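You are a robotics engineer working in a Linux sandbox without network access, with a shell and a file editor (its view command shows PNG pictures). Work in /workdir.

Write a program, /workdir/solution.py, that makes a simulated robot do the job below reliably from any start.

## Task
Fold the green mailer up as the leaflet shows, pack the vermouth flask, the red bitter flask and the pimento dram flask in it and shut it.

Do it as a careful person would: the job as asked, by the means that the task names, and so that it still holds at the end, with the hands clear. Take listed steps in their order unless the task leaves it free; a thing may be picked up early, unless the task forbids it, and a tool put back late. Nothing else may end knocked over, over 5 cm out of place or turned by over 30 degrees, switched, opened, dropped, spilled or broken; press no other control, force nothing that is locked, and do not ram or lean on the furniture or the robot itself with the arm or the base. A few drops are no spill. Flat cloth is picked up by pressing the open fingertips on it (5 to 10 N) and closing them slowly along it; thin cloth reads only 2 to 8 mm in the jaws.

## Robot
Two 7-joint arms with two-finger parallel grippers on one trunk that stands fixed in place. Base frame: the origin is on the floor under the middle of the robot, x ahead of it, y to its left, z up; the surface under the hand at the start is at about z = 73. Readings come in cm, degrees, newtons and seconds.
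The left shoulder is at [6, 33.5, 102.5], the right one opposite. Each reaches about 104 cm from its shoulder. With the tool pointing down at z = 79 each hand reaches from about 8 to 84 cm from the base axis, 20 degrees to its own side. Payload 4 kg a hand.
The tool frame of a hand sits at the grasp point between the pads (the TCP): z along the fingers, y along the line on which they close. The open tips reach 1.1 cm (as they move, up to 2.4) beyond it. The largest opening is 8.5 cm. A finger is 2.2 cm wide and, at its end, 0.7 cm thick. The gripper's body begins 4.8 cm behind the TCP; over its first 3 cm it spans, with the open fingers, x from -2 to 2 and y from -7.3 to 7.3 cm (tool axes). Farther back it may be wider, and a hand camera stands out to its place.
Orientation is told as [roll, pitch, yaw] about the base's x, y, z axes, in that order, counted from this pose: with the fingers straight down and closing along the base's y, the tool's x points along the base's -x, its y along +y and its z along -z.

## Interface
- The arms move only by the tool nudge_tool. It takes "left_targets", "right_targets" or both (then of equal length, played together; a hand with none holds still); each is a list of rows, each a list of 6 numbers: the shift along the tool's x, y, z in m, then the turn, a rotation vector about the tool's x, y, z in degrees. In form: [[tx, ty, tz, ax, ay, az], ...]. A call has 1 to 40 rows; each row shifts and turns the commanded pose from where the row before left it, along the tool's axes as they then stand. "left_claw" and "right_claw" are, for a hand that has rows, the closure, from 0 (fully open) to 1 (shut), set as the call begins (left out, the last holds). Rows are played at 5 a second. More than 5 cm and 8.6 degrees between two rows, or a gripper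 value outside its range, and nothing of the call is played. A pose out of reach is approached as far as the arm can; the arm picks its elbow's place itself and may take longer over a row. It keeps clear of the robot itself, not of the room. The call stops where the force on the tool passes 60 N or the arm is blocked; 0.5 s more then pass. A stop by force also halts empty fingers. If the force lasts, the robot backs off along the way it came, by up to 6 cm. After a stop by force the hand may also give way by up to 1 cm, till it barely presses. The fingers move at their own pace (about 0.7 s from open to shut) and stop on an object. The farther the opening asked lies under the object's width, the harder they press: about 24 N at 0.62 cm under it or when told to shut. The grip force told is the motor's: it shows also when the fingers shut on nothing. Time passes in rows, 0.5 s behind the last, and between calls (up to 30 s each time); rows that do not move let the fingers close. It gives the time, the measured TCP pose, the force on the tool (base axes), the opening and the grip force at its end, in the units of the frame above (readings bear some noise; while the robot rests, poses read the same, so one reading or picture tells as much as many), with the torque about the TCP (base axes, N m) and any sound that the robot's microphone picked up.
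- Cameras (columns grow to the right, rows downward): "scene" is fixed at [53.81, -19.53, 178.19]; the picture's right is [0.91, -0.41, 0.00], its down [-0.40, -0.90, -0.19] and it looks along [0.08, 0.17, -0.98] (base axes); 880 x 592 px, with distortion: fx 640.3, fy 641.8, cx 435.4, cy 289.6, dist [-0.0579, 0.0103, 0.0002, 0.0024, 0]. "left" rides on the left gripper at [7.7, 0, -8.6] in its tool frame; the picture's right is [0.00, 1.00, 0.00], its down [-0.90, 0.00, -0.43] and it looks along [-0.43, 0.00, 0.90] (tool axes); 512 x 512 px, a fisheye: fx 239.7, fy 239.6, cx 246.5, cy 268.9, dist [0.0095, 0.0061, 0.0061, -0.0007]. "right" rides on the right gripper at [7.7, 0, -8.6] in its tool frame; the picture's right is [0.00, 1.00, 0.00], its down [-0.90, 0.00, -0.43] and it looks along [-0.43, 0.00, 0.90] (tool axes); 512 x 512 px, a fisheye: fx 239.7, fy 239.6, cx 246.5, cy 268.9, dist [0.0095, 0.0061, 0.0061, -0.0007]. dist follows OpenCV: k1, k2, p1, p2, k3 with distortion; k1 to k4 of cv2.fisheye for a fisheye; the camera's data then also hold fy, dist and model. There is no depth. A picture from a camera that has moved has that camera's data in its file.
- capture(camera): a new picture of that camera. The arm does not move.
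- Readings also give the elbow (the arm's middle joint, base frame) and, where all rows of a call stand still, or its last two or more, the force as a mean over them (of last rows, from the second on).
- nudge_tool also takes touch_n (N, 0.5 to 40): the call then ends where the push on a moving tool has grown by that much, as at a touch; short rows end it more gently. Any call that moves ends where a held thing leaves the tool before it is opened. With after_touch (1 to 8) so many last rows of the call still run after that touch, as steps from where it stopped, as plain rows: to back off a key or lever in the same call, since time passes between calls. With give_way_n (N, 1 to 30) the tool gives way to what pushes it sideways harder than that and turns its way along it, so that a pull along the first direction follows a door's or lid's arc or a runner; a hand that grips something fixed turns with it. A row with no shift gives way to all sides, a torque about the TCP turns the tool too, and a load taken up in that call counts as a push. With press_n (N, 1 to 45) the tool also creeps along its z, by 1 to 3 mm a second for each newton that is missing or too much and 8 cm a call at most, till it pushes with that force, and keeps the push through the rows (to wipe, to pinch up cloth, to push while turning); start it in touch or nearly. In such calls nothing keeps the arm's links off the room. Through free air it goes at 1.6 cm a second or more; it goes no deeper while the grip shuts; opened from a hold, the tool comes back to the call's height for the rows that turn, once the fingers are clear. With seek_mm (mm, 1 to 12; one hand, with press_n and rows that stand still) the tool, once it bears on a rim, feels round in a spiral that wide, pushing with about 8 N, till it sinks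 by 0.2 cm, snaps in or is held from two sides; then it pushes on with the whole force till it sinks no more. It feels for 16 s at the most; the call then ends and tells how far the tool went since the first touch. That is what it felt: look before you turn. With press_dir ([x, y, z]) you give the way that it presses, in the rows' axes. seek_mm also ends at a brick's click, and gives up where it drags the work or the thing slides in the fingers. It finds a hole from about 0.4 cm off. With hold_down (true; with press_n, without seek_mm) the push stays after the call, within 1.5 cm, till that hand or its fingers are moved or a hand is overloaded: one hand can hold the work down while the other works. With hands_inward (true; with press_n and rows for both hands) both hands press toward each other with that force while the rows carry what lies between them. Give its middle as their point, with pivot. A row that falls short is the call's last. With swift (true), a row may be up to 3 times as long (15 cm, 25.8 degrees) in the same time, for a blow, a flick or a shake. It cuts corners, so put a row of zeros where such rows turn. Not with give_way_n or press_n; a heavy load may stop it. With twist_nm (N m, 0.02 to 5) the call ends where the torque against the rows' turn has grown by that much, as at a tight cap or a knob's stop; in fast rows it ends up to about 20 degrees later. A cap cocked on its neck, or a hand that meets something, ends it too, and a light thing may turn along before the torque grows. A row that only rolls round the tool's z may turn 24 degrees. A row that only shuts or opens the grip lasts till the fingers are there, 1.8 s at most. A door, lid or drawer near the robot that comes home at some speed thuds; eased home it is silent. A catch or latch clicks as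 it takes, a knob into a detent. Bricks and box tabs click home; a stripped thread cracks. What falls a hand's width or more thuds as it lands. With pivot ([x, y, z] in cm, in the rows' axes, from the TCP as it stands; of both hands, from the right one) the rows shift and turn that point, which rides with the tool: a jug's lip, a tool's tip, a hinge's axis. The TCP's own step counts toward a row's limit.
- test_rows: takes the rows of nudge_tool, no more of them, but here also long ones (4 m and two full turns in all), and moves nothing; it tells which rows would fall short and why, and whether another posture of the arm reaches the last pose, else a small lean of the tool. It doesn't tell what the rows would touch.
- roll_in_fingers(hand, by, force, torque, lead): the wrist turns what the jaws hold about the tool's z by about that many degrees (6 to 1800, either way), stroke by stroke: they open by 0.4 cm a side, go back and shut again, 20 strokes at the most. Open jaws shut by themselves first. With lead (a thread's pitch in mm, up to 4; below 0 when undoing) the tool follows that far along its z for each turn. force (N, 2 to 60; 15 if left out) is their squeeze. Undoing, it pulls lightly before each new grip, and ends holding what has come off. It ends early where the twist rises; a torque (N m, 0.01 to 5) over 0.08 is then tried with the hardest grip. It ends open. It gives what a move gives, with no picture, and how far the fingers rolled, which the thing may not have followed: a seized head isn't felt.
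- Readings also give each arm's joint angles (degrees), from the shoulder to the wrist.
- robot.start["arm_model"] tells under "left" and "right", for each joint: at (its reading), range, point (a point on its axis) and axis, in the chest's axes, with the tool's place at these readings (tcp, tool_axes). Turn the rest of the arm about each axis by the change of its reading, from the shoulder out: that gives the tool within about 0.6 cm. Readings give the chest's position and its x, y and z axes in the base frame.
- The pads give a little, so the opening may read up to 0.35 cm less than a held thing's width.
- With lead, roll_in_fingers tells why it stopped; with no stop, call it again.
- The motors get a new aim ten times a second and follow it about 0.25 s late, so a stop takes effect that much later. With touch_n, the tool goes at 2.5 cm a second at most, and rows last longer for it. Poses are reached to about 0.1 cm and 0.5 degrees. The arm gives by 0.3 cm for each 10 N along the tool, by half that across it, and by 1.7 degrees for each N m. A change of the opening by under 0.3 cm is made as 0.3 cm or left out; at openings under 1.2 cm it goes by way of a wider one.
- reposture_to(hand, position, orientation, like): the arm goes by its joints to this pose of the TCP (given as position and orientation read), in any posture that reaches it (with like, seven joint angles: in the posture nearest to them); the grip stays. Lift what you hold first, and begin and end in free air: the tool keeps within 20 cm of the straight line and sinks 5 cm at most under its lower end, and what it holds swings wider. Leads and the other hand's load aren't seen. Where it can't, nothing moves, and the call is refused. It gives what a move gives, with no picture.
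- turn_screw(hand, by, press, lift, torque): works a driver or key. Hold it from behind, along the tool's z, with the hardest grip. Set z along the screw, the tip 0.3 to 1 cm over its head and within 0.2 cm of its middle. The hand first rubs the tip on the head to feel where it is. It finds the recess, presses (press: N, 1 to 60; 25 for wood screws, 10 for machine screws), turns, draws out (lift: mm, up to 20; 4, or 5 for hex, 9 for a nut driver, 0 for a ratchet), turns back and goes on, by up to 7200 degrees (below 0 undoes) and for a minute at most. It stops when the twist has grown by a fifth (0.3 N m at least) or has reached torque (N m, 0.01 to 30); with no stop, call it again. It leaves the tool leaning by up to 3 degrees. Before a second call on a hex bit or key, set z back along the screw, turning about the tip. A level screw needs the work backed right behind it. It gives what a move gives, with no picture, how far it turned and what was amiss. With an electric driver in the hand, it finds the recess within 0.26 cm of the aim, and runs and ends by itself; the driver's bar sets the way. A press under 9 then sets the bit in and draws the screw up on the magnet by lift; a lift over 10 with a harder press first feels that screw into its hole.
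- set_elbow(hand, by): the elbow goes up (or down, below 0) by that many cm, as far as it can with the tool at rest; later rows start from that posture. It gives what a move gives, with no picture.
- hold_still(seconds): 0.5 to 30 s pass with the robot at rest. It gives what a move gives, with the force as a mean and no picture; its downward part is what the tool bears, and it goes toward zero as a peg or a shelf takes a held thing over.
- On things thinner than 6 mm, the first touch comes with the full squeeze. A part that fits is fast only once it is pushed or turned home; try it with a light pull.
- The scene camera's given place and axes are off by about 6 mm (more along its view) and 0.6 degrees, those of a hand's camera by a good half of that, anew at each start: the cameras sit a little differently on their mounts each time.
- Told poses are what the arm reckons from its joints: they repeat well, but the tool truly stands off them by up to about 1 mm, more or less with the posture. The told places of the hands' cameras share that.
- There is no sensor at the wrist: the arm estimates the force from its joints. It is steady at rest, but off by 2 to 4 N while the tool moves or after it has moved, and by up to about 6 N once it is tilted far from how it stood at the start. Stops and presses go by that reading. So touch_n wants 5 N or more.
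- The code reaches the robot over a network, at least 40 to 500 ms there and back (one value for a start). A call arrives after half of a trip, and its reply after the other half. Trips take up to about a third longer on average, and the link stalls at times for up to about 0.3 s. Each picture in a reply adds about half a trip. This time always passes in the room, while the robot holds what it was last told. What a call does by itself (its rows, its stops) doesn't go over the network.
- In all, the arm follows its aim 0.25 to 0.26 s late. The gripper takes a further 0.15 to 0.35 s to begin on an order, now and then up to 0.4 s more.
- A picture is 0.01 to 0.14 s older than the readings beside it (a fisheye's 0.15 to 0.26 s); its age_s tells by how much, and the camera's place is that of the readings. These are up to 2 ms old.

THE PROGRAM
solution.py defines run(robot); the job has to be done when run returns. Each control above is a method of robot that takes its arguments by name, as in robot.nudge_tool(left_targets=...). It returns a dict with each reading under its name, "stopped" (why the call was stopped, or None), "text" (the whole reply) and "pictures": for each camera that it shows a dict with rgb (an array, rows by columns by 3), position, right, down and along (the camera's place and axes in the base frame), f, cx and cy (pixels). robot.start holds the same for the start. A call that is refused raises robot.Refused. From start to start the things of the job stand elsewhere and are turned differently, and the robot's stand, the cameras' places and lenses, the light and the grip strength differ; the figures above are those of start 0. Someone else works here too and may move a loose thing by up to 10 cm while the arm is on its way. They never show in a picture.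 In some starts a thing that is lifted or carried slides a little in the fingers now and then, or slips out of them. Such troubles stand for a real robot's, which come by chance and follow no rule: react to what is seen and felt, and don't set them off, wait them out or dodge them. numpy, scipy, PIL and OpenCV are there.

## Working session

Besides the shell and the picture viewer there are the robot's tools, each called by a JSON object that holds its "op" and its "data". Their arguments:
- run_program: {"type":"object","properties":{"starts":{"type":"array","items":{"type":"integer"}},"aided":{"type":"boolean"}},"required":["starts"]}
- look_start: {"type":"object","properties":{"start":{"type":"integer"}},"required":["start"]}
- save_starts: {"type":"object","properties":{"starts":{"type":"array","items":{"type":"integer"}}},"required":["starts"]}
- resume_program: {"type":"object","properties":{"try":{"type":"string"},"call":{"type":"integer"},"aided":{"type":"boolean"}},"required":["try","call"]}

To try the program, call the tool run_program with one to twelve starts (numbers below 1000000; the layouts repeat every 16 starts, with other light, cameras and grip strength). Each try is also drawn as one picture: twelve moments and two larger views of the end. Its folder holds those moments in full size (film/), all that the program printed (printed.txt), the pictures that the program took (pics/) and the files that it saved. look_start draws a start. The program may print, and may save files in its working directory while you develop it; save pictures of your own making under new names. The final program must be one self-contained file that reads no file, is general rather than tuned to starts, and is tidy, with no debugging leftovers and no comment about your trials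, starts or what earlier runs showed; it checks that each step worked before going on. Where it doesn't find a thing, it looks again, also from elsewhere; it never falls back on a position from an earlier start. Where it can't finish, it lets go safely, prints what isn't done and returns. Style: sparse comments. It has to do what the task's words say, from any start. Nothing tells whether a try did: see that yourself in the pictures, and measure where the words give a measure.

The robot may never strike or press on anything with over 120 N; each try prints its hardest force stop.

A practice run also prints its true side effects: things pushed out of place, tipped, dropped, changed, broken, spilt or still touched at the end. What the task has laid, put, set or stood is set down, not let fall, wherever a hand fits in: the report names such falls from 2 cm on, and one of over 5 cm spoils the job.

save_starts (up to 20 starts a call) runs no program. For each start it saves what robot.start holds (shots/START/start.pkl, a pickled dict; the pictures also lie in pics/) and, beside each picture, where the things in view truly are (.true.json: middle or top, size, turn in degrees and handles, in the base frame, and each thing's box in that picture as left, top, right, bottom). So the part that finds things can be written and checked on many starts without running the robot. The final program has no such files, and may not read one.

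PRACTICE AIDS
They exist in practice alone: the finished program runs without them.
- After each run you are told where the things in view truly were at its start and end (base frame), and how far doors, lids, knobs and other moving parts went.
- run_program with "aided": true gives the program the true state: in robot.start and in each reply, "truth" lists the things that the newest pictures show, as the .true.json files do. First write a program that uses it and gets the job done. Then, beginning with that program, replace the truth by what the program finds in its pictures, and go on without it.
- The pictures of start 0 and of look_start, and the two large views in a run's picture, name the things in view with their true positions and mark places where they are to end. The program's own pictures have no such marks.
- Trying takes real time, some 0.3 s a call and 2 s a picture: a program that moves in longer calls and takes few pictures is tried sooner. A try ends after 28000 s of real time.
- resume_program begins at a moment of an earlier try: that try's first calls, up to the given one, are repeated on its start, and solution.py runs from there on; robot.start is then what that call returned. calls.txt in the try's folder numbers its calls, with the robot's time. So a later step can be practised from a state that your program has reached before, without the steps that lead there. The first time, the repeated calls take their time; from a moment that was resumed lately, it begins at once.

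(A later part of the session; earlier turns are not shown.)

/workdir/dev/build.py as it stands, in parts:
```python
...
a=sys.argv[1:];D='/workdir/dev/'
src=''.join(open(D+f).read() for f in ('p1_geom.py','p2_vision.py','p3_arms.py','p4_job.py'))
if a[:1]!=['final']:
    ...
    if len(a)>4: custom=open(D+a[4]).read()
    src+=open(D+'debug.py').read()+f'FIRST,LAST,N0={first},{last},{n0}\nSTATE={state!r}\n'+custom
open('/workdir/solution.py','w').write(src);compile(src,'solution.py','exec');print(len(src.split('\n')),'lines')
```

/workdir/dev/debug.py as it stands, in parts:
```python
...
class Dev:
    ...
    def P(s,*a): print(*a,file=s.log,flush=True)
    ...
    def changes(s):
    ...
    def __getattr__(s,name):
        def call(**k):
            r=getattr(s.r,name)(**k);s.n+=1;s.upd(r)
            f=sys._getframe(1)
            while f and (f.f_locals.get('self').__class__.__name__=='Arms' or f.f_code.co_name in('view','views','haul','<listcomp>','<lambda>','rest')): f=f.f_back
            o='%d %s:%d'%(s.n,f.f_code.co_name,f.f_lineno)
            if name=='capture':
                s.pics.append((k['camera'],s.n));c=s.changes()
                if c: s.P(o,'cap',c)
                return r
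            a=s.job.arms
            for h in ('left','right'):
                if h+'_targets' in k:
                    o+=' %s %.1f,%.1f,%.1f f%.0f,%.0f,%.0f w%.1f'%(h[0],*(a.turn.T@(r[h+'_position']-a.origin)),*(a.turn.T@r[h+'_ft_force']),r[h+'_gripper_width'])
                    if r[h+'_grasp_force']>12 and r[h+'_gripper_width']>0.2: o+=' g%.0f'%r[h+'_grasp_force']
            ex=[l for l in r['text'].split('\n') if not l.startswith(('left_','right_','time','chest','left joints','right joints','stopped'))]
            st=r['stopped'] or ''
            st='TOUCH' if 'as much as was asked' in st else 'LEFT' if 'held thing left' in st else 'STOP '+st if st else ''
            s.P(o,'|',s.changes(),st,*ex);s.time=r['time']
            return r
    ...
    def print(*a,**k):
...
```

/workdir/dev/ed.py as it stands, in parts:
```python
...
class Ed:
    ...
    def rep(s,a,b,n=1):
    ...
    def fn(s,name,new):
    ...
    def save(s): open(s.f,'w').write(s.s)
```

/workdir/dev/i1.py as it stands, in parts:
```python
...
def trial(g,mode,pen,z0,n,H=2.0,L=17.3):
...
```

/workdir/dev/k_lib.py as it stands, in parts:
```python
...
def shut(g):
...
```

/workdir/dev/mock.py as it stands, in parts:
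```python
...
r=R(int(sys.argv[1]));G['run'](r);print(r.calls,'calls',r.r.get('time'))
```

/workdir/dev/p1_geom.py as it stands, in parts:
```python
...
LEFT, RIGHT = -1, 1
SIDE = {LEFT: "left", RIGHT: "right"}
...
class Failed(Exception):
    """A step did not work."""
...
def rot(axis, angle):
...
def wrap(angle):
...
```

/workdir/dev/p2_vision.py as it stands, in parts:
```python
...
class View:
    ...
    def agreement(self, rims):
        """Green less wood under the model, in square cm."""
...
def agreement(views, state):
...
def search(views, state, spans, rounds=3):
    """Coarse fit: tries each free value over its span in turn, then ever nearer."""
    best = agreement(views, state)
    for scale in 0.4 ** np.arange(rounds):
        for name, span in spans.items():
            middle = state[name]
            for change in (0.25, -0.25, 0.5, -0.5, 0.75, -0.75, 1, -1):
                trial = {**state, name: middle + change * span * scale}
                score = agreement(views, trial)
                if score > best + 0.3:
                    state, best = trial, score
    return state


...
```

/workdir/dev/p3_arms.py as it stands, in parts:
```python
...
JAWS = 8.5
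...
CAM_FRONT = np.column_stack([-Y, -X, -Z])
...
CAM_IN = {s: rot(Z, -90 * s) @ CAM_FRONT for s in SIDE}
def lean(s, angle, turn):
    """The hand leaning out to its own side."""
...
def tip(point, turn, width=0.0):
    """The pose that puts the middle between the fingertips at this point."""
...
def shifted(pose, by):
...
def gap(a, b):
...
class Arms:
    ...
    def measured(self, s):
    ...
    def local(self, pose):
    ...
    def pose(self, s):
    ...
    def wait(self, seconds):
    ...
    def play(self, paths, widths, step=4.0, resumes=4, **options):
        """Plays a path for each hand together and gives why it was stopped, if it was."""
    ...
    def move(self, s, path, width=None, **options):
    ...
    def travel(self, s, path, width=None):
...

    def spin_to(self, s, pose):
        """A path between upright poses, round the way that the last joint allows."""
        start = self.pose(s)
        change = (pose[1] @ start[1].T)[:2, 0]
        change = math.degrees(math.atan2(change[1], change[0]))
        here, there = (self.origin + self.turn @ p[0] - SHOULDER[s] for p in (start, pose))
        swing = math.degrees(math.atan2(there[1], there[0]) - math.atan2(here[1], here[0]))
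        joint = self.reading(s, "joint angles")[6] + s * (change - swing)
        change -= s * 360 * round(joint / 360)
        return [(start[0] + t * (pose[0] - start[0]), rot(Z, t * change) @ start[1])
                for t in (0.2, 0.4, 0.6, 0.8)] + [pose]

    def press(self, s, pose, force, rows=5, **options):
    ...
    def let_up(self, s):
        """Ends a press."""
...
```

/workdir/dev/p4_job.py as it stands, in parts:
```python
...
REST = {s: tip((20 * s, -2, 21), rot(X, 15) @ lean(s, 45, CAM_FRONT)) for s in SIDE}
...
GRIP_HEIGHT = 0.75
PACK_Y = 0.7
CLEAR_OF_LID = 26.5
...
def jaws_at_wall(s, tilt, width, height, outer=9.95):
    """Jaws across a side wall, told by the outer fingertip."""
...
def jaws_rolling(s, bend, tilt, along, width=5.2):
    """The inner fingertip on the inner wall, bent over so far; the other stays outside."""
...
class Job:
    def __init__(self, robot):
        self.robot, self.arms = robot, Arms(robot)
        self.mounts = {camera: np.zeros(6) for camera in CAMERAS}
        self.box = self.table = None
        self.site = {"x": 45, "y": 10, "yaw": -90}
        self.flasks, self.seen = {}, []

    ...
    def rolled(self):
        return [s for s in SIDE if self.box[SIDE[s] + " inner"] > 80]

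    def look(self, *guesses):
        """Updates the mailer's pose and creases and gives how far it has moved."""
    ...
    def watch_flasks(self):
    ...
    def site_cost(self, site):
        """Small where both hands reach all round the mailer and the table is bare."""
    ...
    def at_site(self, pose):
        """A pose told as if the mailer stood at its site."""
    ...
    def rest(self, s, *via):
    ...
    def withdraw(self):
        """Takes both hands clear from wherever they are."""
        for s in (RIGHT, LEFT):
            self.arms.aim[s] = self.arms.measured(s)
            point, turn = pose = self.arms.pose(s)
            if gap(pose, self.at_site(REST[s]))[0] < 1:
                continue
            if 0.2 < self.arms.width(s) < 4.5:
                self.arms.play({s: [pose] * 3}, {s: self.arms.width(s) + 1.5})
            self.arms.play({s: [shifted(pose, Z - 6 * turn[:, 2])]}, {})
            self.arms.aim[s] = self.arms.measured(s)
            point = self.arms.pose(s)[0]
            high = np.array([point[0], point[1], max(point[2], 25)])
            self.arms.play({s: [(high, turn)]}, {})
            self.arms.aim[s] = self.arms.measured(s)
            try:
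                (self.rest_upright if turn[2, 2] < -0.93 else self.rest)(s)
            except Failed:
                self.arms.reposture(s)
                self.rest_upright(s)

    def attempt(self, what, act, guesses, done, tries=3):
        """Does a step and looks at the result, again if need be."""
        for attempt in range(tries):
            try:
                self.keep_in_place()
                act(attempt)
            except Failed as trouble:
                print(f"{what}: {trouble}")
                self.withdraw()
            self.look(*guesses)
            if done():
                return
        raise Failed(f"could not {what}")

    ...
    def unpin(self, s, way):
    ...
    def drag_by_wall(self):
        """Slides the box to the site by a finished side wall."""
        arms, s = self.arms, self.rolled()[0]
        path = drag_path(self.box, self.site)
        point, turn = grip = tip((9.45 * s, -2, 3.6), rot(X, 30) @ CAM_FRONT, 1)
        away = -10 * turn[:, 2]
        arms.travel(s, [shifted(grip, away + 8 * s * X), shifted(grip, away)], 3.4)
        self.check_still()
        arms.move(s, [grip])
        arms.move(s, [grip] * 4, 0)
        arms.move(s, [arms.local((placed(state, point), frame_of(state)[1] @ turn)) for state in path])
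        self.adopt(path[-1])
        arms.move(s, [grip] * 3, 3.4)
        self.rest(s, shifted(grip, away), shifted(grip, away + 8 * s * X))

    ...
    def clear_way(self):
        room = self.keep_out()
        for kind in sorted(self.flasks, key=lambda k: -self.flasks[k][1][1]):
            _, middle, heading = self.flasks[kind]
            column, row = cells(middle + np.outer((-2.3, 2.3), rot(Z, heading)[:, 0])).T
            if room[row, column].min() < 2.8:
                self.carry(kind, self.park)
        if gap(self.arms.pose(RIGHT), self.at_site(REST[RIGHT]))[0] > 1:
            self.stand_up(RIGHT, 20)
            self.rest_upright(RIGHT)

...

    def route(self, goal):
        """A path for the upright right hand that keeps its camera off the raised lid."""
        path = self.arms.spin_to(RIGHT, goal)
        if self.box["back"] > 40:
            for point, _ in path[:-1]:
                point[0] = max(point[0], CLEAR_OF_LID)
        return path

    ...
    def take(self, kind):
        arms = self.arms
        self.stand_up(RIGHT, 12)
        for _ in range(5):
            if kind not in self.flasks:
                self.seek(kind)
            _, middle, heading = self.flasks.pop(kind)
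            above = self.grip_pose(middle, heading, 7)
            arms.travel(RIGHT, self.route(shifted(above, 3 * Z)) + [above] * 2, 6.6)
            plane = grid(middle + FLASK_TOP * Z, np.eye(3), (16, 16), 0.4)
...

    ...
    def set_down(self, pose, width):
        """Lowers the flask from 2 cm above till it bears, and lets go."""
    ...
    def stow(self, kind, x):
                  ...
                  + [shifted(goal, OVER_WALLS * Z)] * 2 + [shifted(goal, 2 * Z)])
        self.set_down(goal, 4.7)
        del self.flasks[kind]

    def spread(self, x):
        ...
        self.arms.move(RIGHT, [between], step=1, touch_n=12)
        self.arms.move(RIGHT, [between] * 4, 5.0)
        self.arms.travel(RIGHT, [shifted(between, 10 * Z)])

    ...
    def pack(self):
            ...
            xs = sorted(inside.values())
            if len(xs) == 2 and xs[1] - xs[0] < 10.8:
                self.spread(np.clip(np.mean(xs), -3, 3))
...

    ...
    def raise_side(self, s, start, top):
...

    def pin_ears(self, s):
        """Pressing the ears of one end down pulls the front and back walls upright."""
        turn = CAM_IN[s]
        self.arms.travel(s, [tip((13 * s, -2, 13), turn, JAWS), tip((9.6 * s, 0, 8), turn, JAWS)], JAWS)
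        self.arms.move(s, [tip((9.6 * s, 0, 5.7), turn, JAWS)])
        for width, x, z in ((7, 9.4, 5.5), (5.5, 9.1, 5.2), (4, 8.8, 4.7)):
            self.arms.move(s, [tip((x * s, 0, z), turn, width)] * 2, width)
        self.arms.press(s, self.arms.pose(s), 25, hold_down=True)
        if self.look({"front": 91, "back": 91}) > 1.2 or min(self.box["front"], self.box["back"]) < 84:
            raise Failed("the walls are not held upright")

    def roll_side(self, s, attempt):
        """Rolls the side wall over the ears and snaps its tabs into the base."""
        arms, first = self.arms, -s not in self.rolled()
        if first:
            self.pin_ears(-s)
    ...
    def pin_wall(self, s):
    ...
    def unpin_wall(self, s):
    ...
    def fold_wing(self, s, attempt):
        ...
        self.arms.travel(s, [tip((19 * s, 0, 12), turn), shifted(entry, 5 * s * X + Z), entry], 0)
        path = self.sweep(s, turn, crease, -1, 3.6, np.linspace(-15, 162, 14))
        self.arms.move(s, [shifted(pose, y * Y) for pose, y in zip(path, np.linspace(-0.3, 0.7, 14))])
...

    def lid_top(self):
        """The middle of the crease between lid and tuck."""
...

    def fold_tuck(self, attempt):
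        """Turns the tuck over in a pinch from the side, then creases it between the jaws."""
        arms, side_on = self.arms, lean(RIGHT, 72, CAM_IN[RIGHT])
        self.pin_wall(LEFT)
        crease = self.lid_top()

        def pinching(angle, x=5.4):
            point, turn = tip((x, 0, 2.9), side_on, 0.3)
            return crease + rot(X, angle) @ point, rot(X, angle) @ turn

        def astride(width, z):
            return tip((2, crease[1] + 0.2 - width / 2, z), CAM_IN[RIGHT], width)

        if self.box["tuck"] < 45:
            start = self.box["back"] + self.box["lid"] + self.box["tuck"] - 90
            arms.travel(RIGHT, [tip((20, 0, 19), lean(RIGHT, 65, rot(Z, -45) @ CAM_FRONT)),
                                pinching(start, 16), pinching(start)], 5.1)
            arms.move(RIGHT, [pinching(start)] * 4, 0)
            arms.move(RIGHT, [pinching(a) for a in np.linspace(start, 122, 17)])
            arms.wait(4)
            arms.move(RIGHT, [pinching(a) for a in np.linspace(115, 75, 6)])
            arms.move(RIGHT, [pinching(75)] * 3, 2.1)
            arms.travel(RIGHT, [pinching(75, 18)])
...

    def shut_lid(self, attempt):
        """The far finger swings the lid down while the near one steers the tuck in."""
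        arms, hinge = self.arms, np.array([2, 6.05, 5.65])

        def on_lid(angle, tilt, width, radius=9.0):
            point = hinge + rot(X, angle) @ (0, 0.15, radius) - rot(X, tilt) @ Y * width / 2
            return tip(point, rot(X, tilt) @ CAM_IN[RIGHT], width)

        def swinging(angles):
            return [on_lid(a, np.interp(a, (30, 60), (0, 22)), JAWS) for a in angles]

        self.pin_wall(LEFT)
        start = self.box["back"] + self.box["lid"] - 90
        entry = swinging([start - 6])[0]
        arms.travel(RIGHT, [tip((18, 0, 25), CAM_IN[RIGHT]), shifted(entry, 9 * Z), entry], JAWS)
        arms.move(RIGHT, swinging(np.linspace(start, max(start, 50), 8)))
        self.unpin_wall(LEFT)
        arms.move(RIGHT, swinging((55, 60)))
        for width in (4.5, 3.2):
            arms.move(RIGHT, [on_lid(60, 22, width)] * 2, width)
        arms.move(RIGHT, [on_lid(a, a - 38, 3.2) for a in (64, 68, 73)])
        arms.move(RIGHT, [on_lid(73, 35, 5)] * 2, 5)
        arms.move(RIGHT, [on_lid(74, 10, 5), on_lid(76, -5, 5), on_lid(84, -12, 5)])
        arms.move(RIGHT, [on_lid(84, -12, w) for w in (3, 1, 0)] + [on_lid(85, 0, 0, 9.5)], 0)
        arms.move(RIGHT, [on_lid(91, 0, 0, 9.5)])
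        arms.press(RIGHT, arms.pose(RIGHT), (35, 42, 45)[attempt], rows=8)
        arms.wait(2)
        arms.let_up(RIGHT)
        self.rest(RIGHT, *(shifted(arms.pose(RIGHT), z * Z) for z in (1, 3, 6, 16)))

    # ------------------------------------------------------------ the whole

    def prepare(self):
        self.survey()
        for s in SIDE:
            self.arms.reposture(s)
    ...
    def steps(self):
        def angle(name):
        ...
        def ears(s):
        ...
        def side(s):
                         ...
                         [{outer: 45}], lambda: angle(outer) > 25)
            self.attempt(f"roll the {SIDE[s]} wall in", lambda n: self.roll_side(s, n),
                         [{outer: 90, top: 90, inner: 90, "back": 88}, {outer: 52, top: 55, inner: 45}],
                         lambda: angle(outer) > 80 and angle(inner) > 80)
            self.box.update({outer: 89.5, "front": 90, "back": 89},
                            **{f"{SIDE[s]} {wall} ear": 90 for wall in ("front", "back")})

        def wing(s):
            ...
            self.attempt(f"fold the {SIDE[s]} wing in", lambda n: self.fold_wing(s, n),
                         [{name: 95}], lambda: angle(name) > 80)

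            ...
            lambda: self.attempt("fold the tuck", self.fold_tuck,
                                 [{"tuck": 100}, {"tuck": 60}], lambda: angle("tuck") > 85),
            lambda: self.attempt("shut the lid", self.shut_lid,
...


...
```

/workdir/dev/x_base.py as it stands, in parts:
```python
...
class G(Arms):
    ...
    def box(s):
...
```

```bash
cd /workdir; grep -E "pin_ears|not held|roll_side.*(click|STOP)" -A0 runs/034_start5/log.txt | cut -c1-190 | head -30; grep -B12 -m1 "pin_ears" runs/034_start5/log.txt | cut -c1-190;  grep -A8 -m1 "pin_ears" runs/034_start2/log.txt | cut -c1-190; grep -E "==== step|^## look" runs/034_start5/log.txt | cut -c1-190 | tail -22
```

```text
165 pin_ears:1198 l -9.7,0.0,9.1 f0,4,0 w8.5 |  
166 pin_ears:1199 l -9.7,0.0,7.0 f-0,2,4 w8.5 |  
167 pin_ears:1201 l -9.5,0.0,7.3 f0,1,5 w6.8 | F=80 B=76 lfe=85 lbe=94 
168 pin_ears:1201 l -9.2,0.1,7.4 f-1,-0,7 w5.4 | F=88 B=82 lfe=90 lbe=98 
169 pin_ears:1201 l -8.9,-0.1,7.3 f0,-2,11 w4.1 | F=92 lfe=94 
170 pin_ears:1202 l -8.9,-0.1,7.2 f-1,-3,24 w4.2 |  
--
>> roll the right wall in: the walls are not held upright
--
183 pin_ears:1198 l -9.6,-0.0,9.0 f1,0,3 w8.5 |  
184 pin_ears:1199 l -9.6,-0.1,6.8 f2,1,4 w8.5 |  
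185 pin_ears:1201 l -9.4,-0.0,7.2 f1,3,3 w7.1 | F=81 B=81 
186 pin_ears:1201 l -9.1,-0.0,7.3 f-1,2,5 w5.5 | F=89 B=88 L=-3 lfe=86 
187 pin_ears:1201 l -8.8,-0.2,7.3 f0,-3,13 w4.1 | F=92 B=80 L=-0 lfe=90 
188 pin_ears:1202 l -8.8,-0.2,7.3 f1,-4,25 w4.1 |  
--
>> roll the right wall in: the walls are not held upright
--
201 pin_ears:1198 l -9.6,-0.0,9.1 f1,0,2 w8.5 |  
202 pin_ears:1199 l -9.5,-0.0,6.8 f0,3,3 w8.5 |  
203 pin_ears:1201 l -9.3,0.1,7.3 f-0,1,4 w7.1 | F=81 
204 pin_ears:1201 l -9.0,0.1,7.3 f1,2,2 w5.3 | F=89 B=88 L=-3 lfe=87 
205 pin_ears:1201 l -8.7,0.0,7.3 f0,1,9 w4.0 | F=92 B=83 L=-0 
206 pin_ears:1202 l -8.8,-0.2,7.2 f1,-1,25 w4.1 |  
--
>> roll the right wall in: the walls are not held upright
151 lift_side:1188 r 23.0,-0.0,16.4 f-1,-0,3 w5.7 |  
152 lift_edge:1060 r 23.6,-0.1,4.0 f-1,1,1 w5.7 |  
153 lift_edge:1061 r 23.1,0.0,2.0 f0,0,3 w5.7 |  
154 lift_edge:1076 r 16.1,0.1,11.2 f1,-0,-0 w5.7 | ro=56 rt=9 ri=8 
155 lift_edge:1079 r 25.6,0.1,3.8 f-1,1,2 w5.7 | ro=24 rt=1 ri=1 
156 raise_side:1180 r 24.7,-0.0,3.6 f2,1,1 w0.0 |  
157 raise_side:1181 r 11.9,0.0,11.2 f3,0,-1 w0.0 | ro=86 rt=7 ri=6 
158 lift_side:1191 |  
159 lift_side:1192 r 19.9,-2.4,22.6 f0,-1,-0 w0.0 | ro=45 
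160 unpin:787 l -3.4,-1.0,2.9 f0,2,7 w0.0 |  
161 unpin:788 l -23.3,-0.7,22.3 f4,1,-1 w0.0 | rt=1 ri=1 
## look n=164 t=403 sup 0.98 err -0.18,-0.10,-0.8 lfe 89/82 rfe 90/96 ro 46/45
165 pin_ears:1198 l -9.7,0.0,9.1 f0,4,0 w8.5 |  
172 pin_ears:1198 l -9.6,-0.0,9.1 f-0,0,0 w8.5 |  
173 pin_ears:1199 l -9.6,-0.0,7.0 f-1,-0,6 w8.6 |  
174 pin_ears:1201 l -9.4,0.0,7.3 f-1,-1,6 w6.7 | F=79 B=75 lfe=93 lbe=97 
175 pin_ears:1201 l -9.1,-0.0,7.3 f-1,-0,6 w5.5 | F=85 B=82 lfe=97 lbe=102 
176 pin_ears:1201 l -8.8,-0.0,7.1 f-0,-1,7 w3.8 | F=91 B=88 L=-3 lfe=101 lbe=106 
177 pin_ears:1202 l -8.8,0.4,6.6 f-1,3,17 w4.5 | F=85 B=92 L=-12 lfe=96 
## look n=180 t=348 sup 0.86 err 0.07,0.02,-0.6 F 85/87 B 88/92 L -7/-12 lfe 89/96 lbe 94/106
181 raise_side:1180 r 23.7,-0.1,5.9 f0,-0,-1 w0.0 |  
182 raise_side:1181 r 14.1,-0.0,11.1 f1,-1,-2 w0.0 | ro=77 
## look n=55 t=124 sup 0.97 err -0.20,-0.04,-0.3 
## look n=68 t=161 sup 0.94 err -0.18,-0.06,-0.1 B 17/17
## look n=78 t=194 sup 0.98 err -0.12,-0.04,-0.3 B 78/?
==== step 2 from call 78 [-88, 80, -106, 112, 40, 70, 162] [-40, 40, -78, 130, 28, 7, 136]
## look n=84 t=203 sup 0.96 err -0.14,-0.09,-0.3 
## look n=92 t=220 sup 0.91 err -0.17,-0.08,0.4 F 22/22
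## look n=102 t=249 sup 0.98 err -0.09,-0.08,-0.8 F 112/?
==== step 3 from call 102 [-87, 81, -107, 112, 40, 71, 161] [-40, 41, -79, 130, 36, 8, 129]
## look n=108 t=261 sup 0.86 err -0.09,-0.02,-0.8 F 116/78
## look n=123 t=304 sup 0.98 err -0.21,-0.09,-0.8 F 72/? B 66/? lfe 89/82 lbe 92/91
==== step 4 from call 123 [-88, 82, -108, 112, 41, 72, 161] [-39, 42, -79, 130, 47, 8, 118]
## look n=129 t=316 sup 0.97 err -0.19,-0.12,-0.7 lfe 89/82
## look n=144 t=357 sup 0.98 err -0.19,0.02,-0.8 F 71/? B 65/? lfe 89/82 rfe 90/96 rbe 95/92
==== step 5 from call 144 [-87, 83, -108, 112, 42, 72, 160] [-40, 42, -80, 130, 44, 9, 121]
## look n=150 t=370 sup 0.96 err -0.20,0.00,-0.8 lfe 89/82 rfe 90/96
## look n=164 t=403 sup 0.98 err -0.18,-0.10,-0.8 lfe 89/82 rfe 90/96 ro 46/45
## look n=173 t=420 sup 0.97 err -0.09,-0.04,0.1 F 91/92 B 83/84 lfe 89/94
## look n=182 t=435 sup 0.97 err -0.09,-0.02,0.2 B 77/? lfe 89/82 rfe 90/96 ro 46/45 rt 0/1 ri 0/1
## look n=191 t=452 sup 0.97 err -0.12,-0.13,-0.0 F 91/92 B 80/81
## look n=200 t=467 sup 0.97 err -0.09,-0.11,0.1 B 77/? lfe 89/82 rfe 90/96 ro 46/45 rt 0/1 ri 0/1
## look n=209 t=485 sup 0.97 err -0.13,-0.08,-0.3 F 92/92 B 84/85
## look n=217 t=501 sup 0.97 err -0.06,-0.08,-0.2 B 76/? lfe 89/82 rfe 90/96 ro 46/45 rt 0/1 ri 0/1
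```

```bash
cd /workdir; head -16 runs/034_start3/log.txt | cut -c1-170; sed -n 52,70p runs/034_start3/log.txt | cut -c1-170; python3 dev/mont.py 034_start3 3 0.48 'film/00*' 'film/01*' 'film/02*' 'film/08*' 'film/09*' 'film/10*'
```

```text
==== step 0 from call 0 [17, 34, 38, 80, -21, 73, -158] [0, 32, -36, 79, 19, 75, 144]
## survey n=0 t=0 sup 0.00 err 0.18,-0.00,0.4 
1 prepare:1349 l -6.5,2.7,35.0 f0,-2,-1 w8.5 | box(36.9,20.9,73.1 y-112 t0) V(43.8,-6.4,74.1 y133 t0) R(46.8,-18.0,74.1 y126 t0) P(59.6,-9.4,74.1 y-52 t0) 
2 prepare:1349 |  
3 rest_upright:737 l -14.3,-6.5,25.6 f-0,-2,0 w8.5 |  
4 rest_upright:737 l -15.3,-7.7,24.3 f0,-0,0 w8.5 |  
5 rest_upright:738 l -17.5,-6.9,22.6 f-2,-1,-2 w8.5 |  
6 prepare:1349 r 41.8,21.8,35.0 f0,-0,1 w8.5 |  
7 prepare:1349 |  
8 rest_upright:737 r 21.8,6.9,24.3 f-0,-0,2 w8.5 |  
9 rest_upright:738 r 22.8,9.0,22.6 f-0,-2,2 w8.5 |  
## look n=12 t=44 sup 0.98 err 0.17,-0.01,0.4 
13 stand_up:733 r 22.8,9.1,22.7 f0,-0,1 w8.5 |  
14 take:904 r 22.1,16.7,10.0 f-0,-1,1 w6.6 |  
16 take:914 r 22.5,16.6,5.2 f-0,-1,3 w6.6 |  
17 take:915 r 22.5,16.5,3.0 f-0,0,3 w6.6 |  
67 drag:829 l -18.4,-0.1,3.2 f-1,-3,1 w0.0 r 18.4,-0.1,3.1 f-1,-1,4 w0.0 |  
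68 drag:831 l -18.5,0.0,2.7 f-3,-5,9 w0.0 r 18.5,-0.0,2.7 f1,-2,10 w0.0 |  
69 drag:831 l -18.5,0.0,2.7 f-3,-4,9 w0.0 r 18.4,0.4,2.7 f-0,-5,9 w0.0 | box(39.3,18.1,73.2 y-90 t0) 
70 drag:833 l -18.6,0.1,20.3 f-0,-3,2 w0.0 r 18.4,-0.0,20.5 f-1,-0,2 w0.0 |  
71 drag:834 l -21.7,-2.4,22.6 f-2,1,-2 w0.0 r 21.7,-2.4,22.6 f-1,-2,2 w0.0 |  
## look n=74 t=130 sup 0.99 err 0.14,-0.03,-0.4 
76 calibrate:711 l -18.3,3.3,23.0 f-3,-1,0 w0.0 r 18.0,4.0,23.1 f1,-1,3 w0.0 |   left hand out of reach, approached as far as the arm can: row 13 (row 13: joint 6, 7 at i
79 calibrate:711 l -18.4,3.1,23.0 f-3,-0,1 w0.0 r 17.9,3.6,23.3 f-0,-0,3 w0.0 |   left hand out of reach, approached as far as the arm can: row 1 (row 1: joint 6, 7 at it
## calibrate n=79 t=137 sup 0.99 err 0.14,-0.03,-0.4 
==== FAILED Failed('the left hand fell short') 
80 withdraw:749 r 20.2,3.4,29.8 f-1,-1,1 w0.0 |  
81 withdraw:753 r 20.2,3.4,29.8 f-1,-1,1 w0.0 |  
82 withdraw:756 r 21.8,-2.2,22.6 f-0,-1,3 w0.0 |  
83 withdraw:749 l -18.9,2.9,23.9 f-1,-1,2 w0.0 |   left hand out of reach, approached as far as the arm can: row 1 (row 1: joint 6, 7 at its end (1 is at the shoulder); s
84 withdraw:753 l -19.0,2.8,24.2 f-2,-1,1 w0.0 |   left hand out of reach, approached as far as the arm can: row 1 (row 1: joint 6, 7 at its end (1 is at the shoulder); s
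85 withdraw:756 l -21.6,-2.5,22.6 f-4,-1,1 w0.0 |  
/workdir/runs/034_start3 (384, 921, 3)
```

View /workdir/pics/a.jpg

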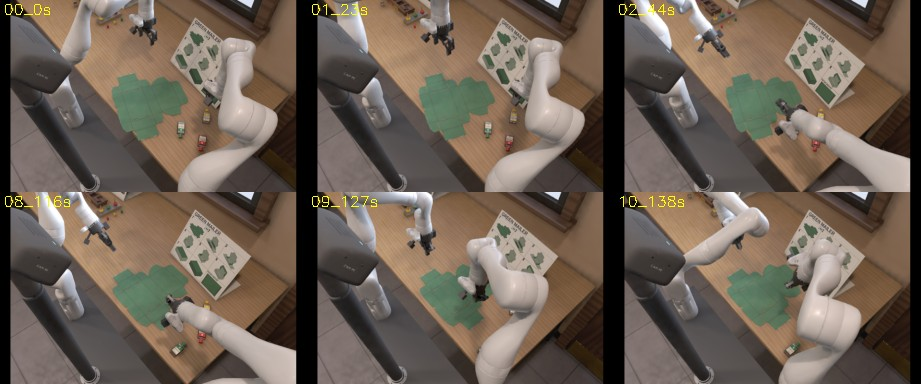

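```bash
cd /workdir; for k in 0 2 14; do echo "-- $k"; grep -E "roll_side" runs/034_start$k/log.txt | cut -c1-175 | head -42; done | awk 'NR<=62'; grep -c click runs/034_start{0,2,14}/log.txt;  grep click runs/034_start{0,2,14}/log.txt | cut -c1-200
```

```text
-- 0
199 roll_side:1218 r 13.5,-0.1,9.5 f1,-0,0 w5.2 | ro=86 rt=4 
200 roll_side:1226 r 8.6,-0.1,6.9 f-1,-0,5 w5.3 | ro=90 rt=61 ri=25 
201 roll_side:1228 l -8.8,0.4,6.7 f-1,3,16 w4.2 |  
202 roll_side:1229 l -8.8,0.2,6.8 f-2,1,11 w4.2 | rt=64 
203 roll_side:1230 r 9.7,-0.1,7.4 f-1,0,2 w3.2 | ro=87 rt=70 ri=20 
204 roll_side:1231 r 8.6,-0.1,6.6 f1,0,4 w3.1 | ro=90 rt=98 
205 roll_side:1232 r 8.9,-0.1,3.5 f-4,1,0 w3.2 | rfe=92 ri=60 
206 roll_side:1235 r 9.6,-0.1,4.2 f1,1,-0 w0.9 g24 | lfe=96 rbe=90 rt=70 ri=110 
207 roll_side:1238 r 9.5,-0.1,4.0 f6,-2,16 w0.9 g24 |  
208 roll_side:1238 r 9.5,-0.1,3.9 f8,-4,26 w1.0 g23 | rt=74 ri=106 
209 roll_side:1238 r 9.5,-0.0,3.6 f10,-5,30 w1.0 g24 | rt=80 ri=100  heard: click, click
210 roll_side:1240 r 9.3,-0.2,3.6 f-0,1,1 w1.8 |  
211 roll_side:1243 r 9.5,-0.1,3.6 f-1,1,1 w2.6 |  
212 roll_side:1244 r 9.5,-0.1,11.7 f1,1,0 w2.6 |  
213 roll_side:1245 r 9.4,-0.1,8.8 f1,0,1 w0.0 |  
214 roll_side:1246 r 9.4,-0.1,8.1 f8,-7,35 w0.0 | rt=94 ri=86 
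215 roll_side:1247 |  
216 roll_side:1248 r 9.4,-0.1,8.2 f3,-4,17 w0.0 |  
217 roll_side:1249 r 24.9,-3.6,21.6 f-1,-1,0 w0.0 | F=89 L=-8 
284 roll_side:1218 l -13.4,-0.0,9.4 f-3,-0,-1 w5.2 | lo=87 lt=4 
285 roll_side:1226 l -8.6,-0.0,6.8 f-2,-0,1 w5.2 | lo=90 lt=75 li=12 
286 roll_side:1230 l -9.7,-0.1,7.4 f0,-1,2 w3.0 | lt=79 li=9 
287 roll_side:1231 l -8.6,0.1,6.7 f-3,-1,5 w3.0 | lbe=92 lt=99 li=18 
288 roll_side:1232 l -8.7,0.0,3.5 f5,0,1 w3.0 | li=59 
289 roll_side:1235 l -9.6,-0.0,4.1 f-3,-0,-1 w0.9 g24 | lbe=90 lt=70 li=110 
290 roll_side:1238 l -9.6,-0.0,4.1 f-6,-7,21 w0.9 g24 |  
291 roll_side:1238 l -9.6,-0.0,3.9 f-8,-9,28 w1.0 g24 | lt=81 li=100  heard: click, click
292 roll_side:1240 l -9.2,-0.0,3.7 f-2,2,3 w1.8 |  
293 roll_side:1243 l -9.4,-0.0,3.6 f-1,-1,0 w2.6 |  
294 roll_side:1244 l -9.4,0.0,11.5 f1,-1,0 w2.6 |  
295 roll_side:1245 l -9.4,-0.0,8.7 f-1,-0,2 w0.0 |  
296 roll_side:1246 l -9.3,-0.0,8.1 f-3,-9,34 w0.0 | lt=94 li=86 
297 roll_side:1247 |  
298 roll_side:1248 l -9.3,0.0,8.2 f-0,-4,17 w0.0 |  
299 roll_side:1249 l -22.0,-2.5,21.8 f-1,0,0 w0.0 |  
311 roll_side:1223 l -23.4,0.0,9.4 f-2,-1,-0 w5.2 |  
312 roll_side:1224 l -10.3,-0.1,7.7 f-1,-2,-2 w5.2 |  
313 roll_side:1226 l -8.5,-0.1,6.7 f-1,-2,0 w5.2 |  
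314 roll_side:1230 l -9.6,-0.1,7.3 f-2,0,-0 w3.1 |  
315 roll_side:1231 l -8.6,-0.1,6.4 f-2,0,1 w3.1 |  
316 roll_side:1232 l -8.8,-0.1,3.5 f-0,-1,-1 w3.1 |  
317 roll_side:1235 l -9.4,-0.1,3.8 f0,4,-1 w1.0 g24 |  
-- 2
183 roll_side:1218 r 13.5,0.0,9.5 f2,0,-2 w5.2 | ro=87 rt=4 
184 roll_side:1226 r 8.6,0.0,6.9 f1,-1,2 w5.3 | ro=90 rt=58 ri=28 
185 roll_side:1228 l -8.7,0.3,6.7 f-2,1,16 w4.3 |  
186 roll_side:1229 l -8.7,-0.1,6.8 f-0,1,7 w4.1 | rt=61 
187 roll_side:1230 r 9.7,0.0,7.4 f0,-1,0 w3.2 | rt=66 ri=23 
188 roll_side:1231 r 8.6,0.1,6.7 f2,-1,4 w3.1 | rfe=96 rt=79 ri=40 
189 roll_side:1232 r 9.0,0.0,3.4 f-2,-1,-1 w3.1 | rfe=89 rbe=90 rt=85 ri=75 
190 roll_side:1235 r 9.5,0.0,4.1 f0,-1,-5 w0.9 g26 | rt=70 ri=110 
191 roll_side:1238 r 9.5,0.0,3.7 f5,-5,13 w0.9 g26 |  
192 roll_side:1238 r 9.5,0.0,3.7 f8,-6,25 w0.9 g26 |  
193 roll_side:1238 r 9.5,0.1,3.6 f10,-8,32 w0.9 g26 | rt=77 ri=103 
194 roll_side:1240 r 9.3,0.1,3.5 f1,-0,-2 w1.7 |  
195 roll_side:1235 r 9.5,0.0,4.0 f-1,-0,-4 w0.9 g26 |  
196 roll_side:1238 r 9.5,0.0,3.7 f4,-2,12 w0.9 g26 |  
197 roll_side:1238 r 9.5,0.0,3.7 f7,-5,23 w0.9 g26 |  
198 roll_side:1238 r 9.5,0.0,3.6 f8,-7,31 w0.9 g25 | rt=80 ri=101  heard: click, click
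199 roll_side:1240 r 9.3,0.0,3.6 f2,0,-1 w1.7 |  
200 roll_side:1243 r 9.5,0.1,3.6 f1,0,-2 w2.6 |  
runs/034_start0/log.txt:2
runs/034_start2/log.txt:2
runs/034_start14/log.txt:2
runs/034_start0/log.txt:209 roll_side:1238 r 9.5,-0.0,3.6 f10,-5,30 w1.0 g24 | rt=80 ri=100  heard: click, click
runs/034_start0/log.txt:291 roll_side:1238 l -9.6,-0.0,3.9 f-8,-9,28 w1.0 g24 | lt=81 li=100  heard: click, click
runs/034_start2/log.txt:198 roll_side:1238 r 9.5,0.0,3.6 f8,-7,31 w0.9 g25 | rt=80 ri=101  heard: click, click
runs/034_start2/log.txt:285 roll_side:1238 l -9.7,-0.0,4.0 f-5,-8,32 w0.9 g26 | lt=81 li=100  heard: click, click
runs/034_start14/log.txt:226 roll_side:1246 r 9.3,0.0,8.1 f7,-6,35 w0.0 | rt=94 ri=86  heard: click, click
runs/034_start14/log.txt:273 roll_side:1238 l -9.7,0.0,4.0 f-6,-4,39 w0.9 g37 | lt=82 li=98  heard: click, click
```

```bash
cd /workdir; cat dev/ed.py; cp dev/p4_job.py dev/p4_job.v034; python3 - <<'E'
import sys;sys.path.insert(0,'dev')
from ed import Ed
e=Ed('p3_arms.py')
e.rep('''    def spin_to(self, s, pose):
        """A path between upright poses, round the way that the last joint allows."""''','''    def spin_to(self, s, pose, middle=60):
        """A path between upright poses that leaves the last joint within half a turn of middle."""''')
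e.rep("round(joint / 360)","round((joint - middle) / 360)")
e.save()
e=Ed('p2_vision.py')
e.rep('''                score = agreement(views, trial)
                if score > best + 0.3:''','''                score = agreement(views, trial)
                if score > best + 0.3 and max(trial["front"], trial["back"]) < 94:''')
e.save()
e=Ed('p4_job.py')
e.rep("PACK_Y = 0.7","PACK_Y = 0.3")
e.rep('''return [s for s in SIDE if self.box[SIDE[s] + " inner"] > 80]''','''return [s for s in SIDE if self.box[SIDE[s] + " outer"] > 80]''')
e.rep("if gap(pose, self.at_site(REST[s]))[0] < 1:","if gap(pose, self.at_site(REST[s]))[0] < 2:")
e.fn('keep_in_place','''    def misplaced(self, slack):
        if not self.rolled():
            return self.site_cost(self.box) > self.site_cost(self.site) + slack
        return (self.box["left wing"] < 20
                and max(abs(self.box["x"] - self.site["x"]), abs(self.box["y"] - self.site["y"]),
                        abs(wrap(self.box["yaw"] - self.site["yaw"])) / 4) > 4.5)

    def keep_in_place(self, slack=25):
        """Clears the work area and brings the mailer to the site unless it stands well enough."""
        self.watch_flasks()
        self.clear_way()
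        for _ in range(5):
            if not self.misplaced(slack):
                break
            slack = 3
            try:
                (self.drag_by_wall if self.rolled() else self.drag)()
            except Failed as trouble:
                print(f"move the mailer: {trouble}")
                self.withdraw()
            self.look()
''')
e.rep('''        """Slides the box to the site by a finished side wall."""
        arms, s = self.arms, self.rolled()[0]''','''        """Slides the box to the site by its finished right wall."""
        arms, s = self.arms, RIGHT''')
e.rep("rot(X, 30) @ CAM_FRONT, 1)","rot(X, 15) @ CAM_FRONT, 1)")
e.rep("if gap(self.arms.pose(RIGHT), self.at_site(REST[RIGHT]))[0] > 1:","if gap(self.arms.pose(RIGHT), self.at_site(REST[RIGHT]))[0] > 2:")
e.rep('''    def route(self, goal):''','''    def route(self, goal, middle=60):''')
e.rep("path = self.arms.spin_to(RIGHT, goal)\n","path = self.arms.spin_to(RIGHT, goal, middle)\n")
e.rep("self.route(shifted(above, 3 * Z)) + [above] * 2","self.route(shifted(above, 3 * Z), 0) + [above] * 2")
e.rep("self.set_down(goal, 4.7)","self.set_down(goal, 4.4)")
e.rep("self.arms.move(RIGHT, [between] * 4, 5.0)","self.arms.move(RIGHT, [between] * 4, 4.35)")
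e.rep("xs[1] - xs[0] < 10.8","xs[1] - xs[0] < 10.4")
e.fn('pin_ears','''    def pin_ears(self, s):
        """Drawing the ears of one end together pulls the front and back walls upright."""
        def astride(width, x, z):
            return tip((x * s, 0.15, z), CAM_IN[s], width)

        self.arms.travel(s, [shifted(astride(JAWS, 13, 13), -2 * Y)], JAWS)
        for _ in range(2):
            self.arms.move(s, [astride(self.arms.width(s), 9.6, 7.5)])
            self.arms.move(s, [astride(JAWS, 9.6, 7.5)] * 3 + [astride(JAWS, 9.6, 5.5)], JAWS)
            for width, x, z in ((6.8, 9.4, 5.2), (5.2, 9.1, 4.9)):
                self.arms.move(s, [astride(width, x, z)] * 2, width)
        self.arms.press(s, self.arms.pose(s), 20, hold_down=True)
        if self.look({"front": 90, "back": 90}) > 1.2 or min(self.box["front"], self.box["back"]) < 80:
            raise Failed("the walls are not held upright")
''')
e.fn('roll_side','''    def roll_side(self, s, holder):
        """Rolls the side wall over the ears."""
        arms = self.arms
        start = max(self.box[SIDE[s] + " outer"] - 12, 18)
        stages = [(15, 48, 4.8), (30, 41, 4.8), (45, 35, 4.8), (70, 33, 4.2), (90, 27, 4.2)]
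        if self.box[SIDE[s] + " inner"] < 20:
            self.raise_side(s, start, 80)
            behind = jaws_rolling(s, 0, 55, 4.6)
            arms.move(s, [shifted(behind, 2.2 * s * X)] * 3 + [behind], 5.2)
        else:
            # A wall that has sprung back is bent already: the outer finger stands it up again.
            path = [jaws_at_wall(s, 58, 5.2, 4.4 * sin, 9.95 + 4.4 * cos)
                    for cos, sin in map(cos_sin, np.linspace(min(start, 45), 90, 6))]
            arms.travel(s, [shifted(path[0], 10 * s * X + 3 * Z)], 5.2)
            arms.move(s, path)
            stages = stages[3:]
        arms.move(s, [jaws_rolling(s, *stage) for stage in stages])
        if holder == self.pin_ears:
            arms.move(-s, [shifted(arms.pose(-s), 0.6 * Z)])
            arms.move(-s, [shifted(arms.local(arms.measured(-s)), 1.1 * Z)])
        arms.move(s, [jaws_rolling(s, 92, 27, 2.3, 3.1)], 3.1)
        arms.move(s, [jaws_rolling(s, 115, 18, 2.5, 3.1), jaws_at_wall(s, 5, 3.1, 4)])

    def snap_tabs(self, s):
        """Pinches the inner wall to the outer and drives its tabs down into the base."""
        arms, clicks = self.arms, self.arms.clicks
        arms.move(s, [jaws_at_wall(s, 0, 3.1, z) for z in (2.6, 0.9, 0.9)] + [jaws_at_wall(s, 0, 2, 1.1)])
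        for _ in range(3):
            arms.move(s, [jaws_at_wall(s, 0, w, z)
                          for w, z in ((1.6, 1.3), (1.2, 1.5), *[(0.95, 1.8)] * 3)], 0)
            for z in (0.6, 0, -0.5):
                if arms.clicks > clicks or arms.play({s: [jaws_at_wall(s, 0, 0.95, z)] * 2}, {}):
                    break
            arms.move(s, [jaws_at_wall(s, 0, 1.4, 1.2)] * 3, 1.7)
            if arms.clicks > clicks:
                break
        arms.move(s, [jaws_at_wall(s, 0, 0.95, 1.2)] * 2, 2.6)
        arms.travel(s, [shifted(arms.pose(s), 8 * Z)])
        arms.travel(s, [tip((9.45 * s, 0, z), CAM_FRONT) for z in (9, 8, 7.5, 6.4)], 0)
        arms.press(s, tip((9.45 * s, 0, 6), CAM_FRONT), 35)
        arms.wait(3)
        arms.let_up(s)
        if arms.clicks > clicks:
            self.snapped.add(s)

    def finish_side(self, s, attempt):
        holder = self.pin_base if self.rolled() else self.pin_ears
        holder(-s)
        if s in self.rolled():
            self.arms.travel(s, [jaws_at_wall(s, 0, 3.1, z) for z in (14, 7)], 3.1)
        else:
            self.roll_side(s, holder)
        self.snap_tabs(s)
        self.rest(s, shifted(self.arms.pose(s), 4 * Z))
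        self.unpin(-s, np.array([-6 * s, -2, 12]))
''')
e.rep("self.flasks, self.seen = {}, []","self.flasks, self.seen, self.snapped = {}, [], set()")
e.rep('''lambda n: self.roll_side(s, n),
                         [{outer: 90, top: 90, inner: 90, "back": 88}, {outer: 52, top: 55, inner: 45}],
                         lambda: angle(outer) > 80 and angle(inner) > 80)
            self.box.update({outer: 89.5, "front": 90, "back": 89},''','''lambda n: self.finish_side(s, n),
                         [{outer: 90, top: 90, inner: 90, "back": 88}, {outer: 52, top: 55, inner: 45}],
                         lambda: s in self.rolled() and s in self.snapped)
            self.box.update({outer: 89.5, top: 90, inner: 90, "front": 90, "back": 89},''')
e.rep("np.linspace(-15, 162, 14))","np.linspace(-15, 157 + 4 * attempt + s, 14))")
e.rep("lambda: angle(name) > 80)","lambda: angle(name) > 84)")
e.fn('fold_tuck','''    def fold_tuck(self, attempt):
        """Turns the tuck over in a pinch from the side. It keeps spring enough to hold the lid shut."""
        arms, side_on = self.arms, lean(RIGHT, 72, CAM_IN[RIGHT])
        self.pin_wall(LEFT)
        crease = self.lid_top()
        start = self.box["back"] + self.box["lid"] + self.box["tuck"] - 90

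        def pinching(angle, lag=0.0, x=5.4):
            """The card lags behind the jaws, which it prises open."""
            point = crease + rot(X, angle - lag) @ (x, 0, 2.9) + lag / 50 * Z
            return tip(point, rot(X, angle) @ side_on, 0.3)

        arms.travel(RIGHT, [tip((20, 0, 19), lean(RIGHT, 65, rot(Z, -45) @ CAM_FRONT)),
                            pinching(start, x=16), pinching(start)], 5.1)
        arms.move(RIGHT, [pinching(start)] * 4, 0)
        arms.move(RIGHT, [pinching(a, min((a - start) / 5, 12)) for a in np.linspace(start, 132, 18)])
        arms.wait(6)
        arms.move(RIGHT, [pinching(a, (a - 72) / 5) for a in np.linspace(125, 72, 8)])
        arms.move(RIGHT, [pinching(72)] * 3, 2.1)
        self.rest(RIGHT, pinching(72, x=18), tip((21, -2, 20), lean(RIGHT, 55, rot(Z, -45) @ CAM_FRONT)))
        self.unpin_wall(LEFT)
''')
e.fn('shut_lid','''    def shut_lid(self, attempt):
        """The far finger swings the lid down while the near one bends the tuck in behind the front wall."""
        arms, hinge = self.arms, np.array([2, 5.85, 5.65])

        def on_lid(angle, tilt, radius=9.0, width=5.0):
            point = hinge + rot(X, angle) @ (0, 0.15, radius) - rot(X, tilt) @ Y * width / 2
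            return tip(point, rot(X, tilt) @ CAM_IN[RIGHT], width)

        def behind(x, y, z):
            turn = rot(Z, -30) @ lean(LEFT, 55, CAM_FRONT)
            return tip(np.array([x, y, z]) - 1.1 * turn[:, 0], turn)

        start = self.box["back"] + self.box["lid"] - 90
        ajar = max(start, 48)
        if start < 35:
            self.pin_wall(LEFT)
        entry = on_lid(start - 6, 0, width=JAWS)
        arms.travel(RIGHT, [tip((18, 0, 25), CAM_IN[RIGHT]), shifted(entry, 9 * Z), entry], JAWS)
        arms.move(RIGHT, [on_lid(a, 0, width=JAWS) for a in np.linspace(start, ajar, 8)])
        if start < 35:
            arms.let_up(LEFT)
            arms.move(LEFT, [shifted(arms.pose(LEFT), 3 * Z - 6 * X)])
        arms.travel(LEFT, [behind(-16, 9, 9), behind(0, 9, 5), behind(2, 7.5, 4)], 0)
        arms.move(LEFT, [behind(2, 6.3, 4)])
        for width, radius in ((6.7, 9.5), (5, 10)):
            arms.move(RIGHT, [on_lid(ajar, ajar - 53, radius, width)] * 2, width)
        deep = 5.1 - 0.3 * attempt
        arms.move(RIGHT, [on_lid(max(a, ajar), max(a, ajar) - 53, r) for a, r in
                          ((48, 9), (49, 8), (51, 7), (53, 6), (56, deep), (61, deep), (66, deep), (71, deep), (71, deep))])
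        arms.move(RIGHT, [on_lid(74, 12, 7), on_lid(76, 0, 8.5), on_lid(84, -8), on_lid(90, -10)])
        arms.move(RIGHT, [on_lid(95, -10)] * 2, step=0.3, touch_n=15)
        arms.travel(LEFT, [behind(2, 8.5, 4.5), behind(-16, 9, 12)])
        self.rest(RIGHT, *(shifted(arms.pose(RIGHT), z * Z) for z in (1, 3, 6, 16)))
        self.rest(LEFT)
''')
e.rep('''[{"tuck": 100}, {"tuck": 60}], lambda: angle("tuck") > 85),''','''[{"tuck": 68}], lambda: angle("tuck") > 50),''')
e.save()
e=Ed('debug.py')
e.rep("            s.P(o,'|',s.changes(),st,*ex)","            if any('reach' in l for l in ex) or name=='reposture_to': ex=[[round(x) for x in r[h+'_joint angles']] for h in('left','right')]+ex\n            s.P(o,'|',s.changes(),st,*ex)")
e.save()
E
python3 dev/build.py 0 99; timeout 500 python3 dev/mock.py 1 2>&1 | tail -5; grep -E "====|>>" /tmp/log.txt | cut -c1-200
```

```text
import re
class Ed:
    def __init__(s,f): s.f='/workdir/dev/'+f;s.s=open(s.f).read()
    def rep(s,a,b,n=1):
        assert s.s.count(a)>=1,('missing',a[:80]); assert n==0 or s.s.count(a)==n,('count',s.s.count(a),a[:80]); s.s=s.s.replace(a,b);return s
    def fn(s,name,new):
        m=re.search(r'^( *)def '+name+r'\(.*?(?=^\1(?:def|class|#) |^\S|\Z)',s.s,re.S|re.M) if False else None
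        L=s.s.split('\n');i=[k for k,l in enumerate(L) if re.match(r'(    )?def '+name+r'\(',l)];assert len(i)==1,(name,i);i=i[0]
        ind=len(L[i])-len(L[i].lstrip());j=i+1
        while j<len(L) and (not L[j].strip() or len(L[j])-len(L[j].lstrip())>ind): j+=1
        k=j
        while not L[k-1].strip(): k-=1
        if new: L[i:k]=new.strip('\n').split('\n')
        else: L[i:j]=[]
        s.s='\n'.join(L);return s
    def save(s): open(s.f,'w').write(s.s)
1507 lines
212 calls 504.20000000000005
==== step 0 from call 0 [-39, 27, -70, 87, 26, 83, 148] [-6, 34, -43, 83, 24, 72, 140]
==== step 1 from call 48 [-10, 25, -45, 85, 18, 78, 145] [-10, 25, -45, 85, 18, 78, 145]
==== step 2 from call 67 [-10, 25, -45, 85, 18, 78, 145] [-10, 25, -45, 85, 18, 78, 145]
==== step 3 from call 82 [-10, 25, -45, 85, 18, 78, 145] [-10, 25, -45, 85, 18, 78, 145]
==== step 4 from call 97 [-10, 25, -45, 85, 18, 78, 145] [-10, 25, -45, 85, 18, 78, 145]
==== step 5 from call 112 [-10, 25, -45, 85, 18, 78, 145] [-10, 25, -45, 85, 18, 78, 145]
==== FAILED Failed('could not roll the right wall in') 
```

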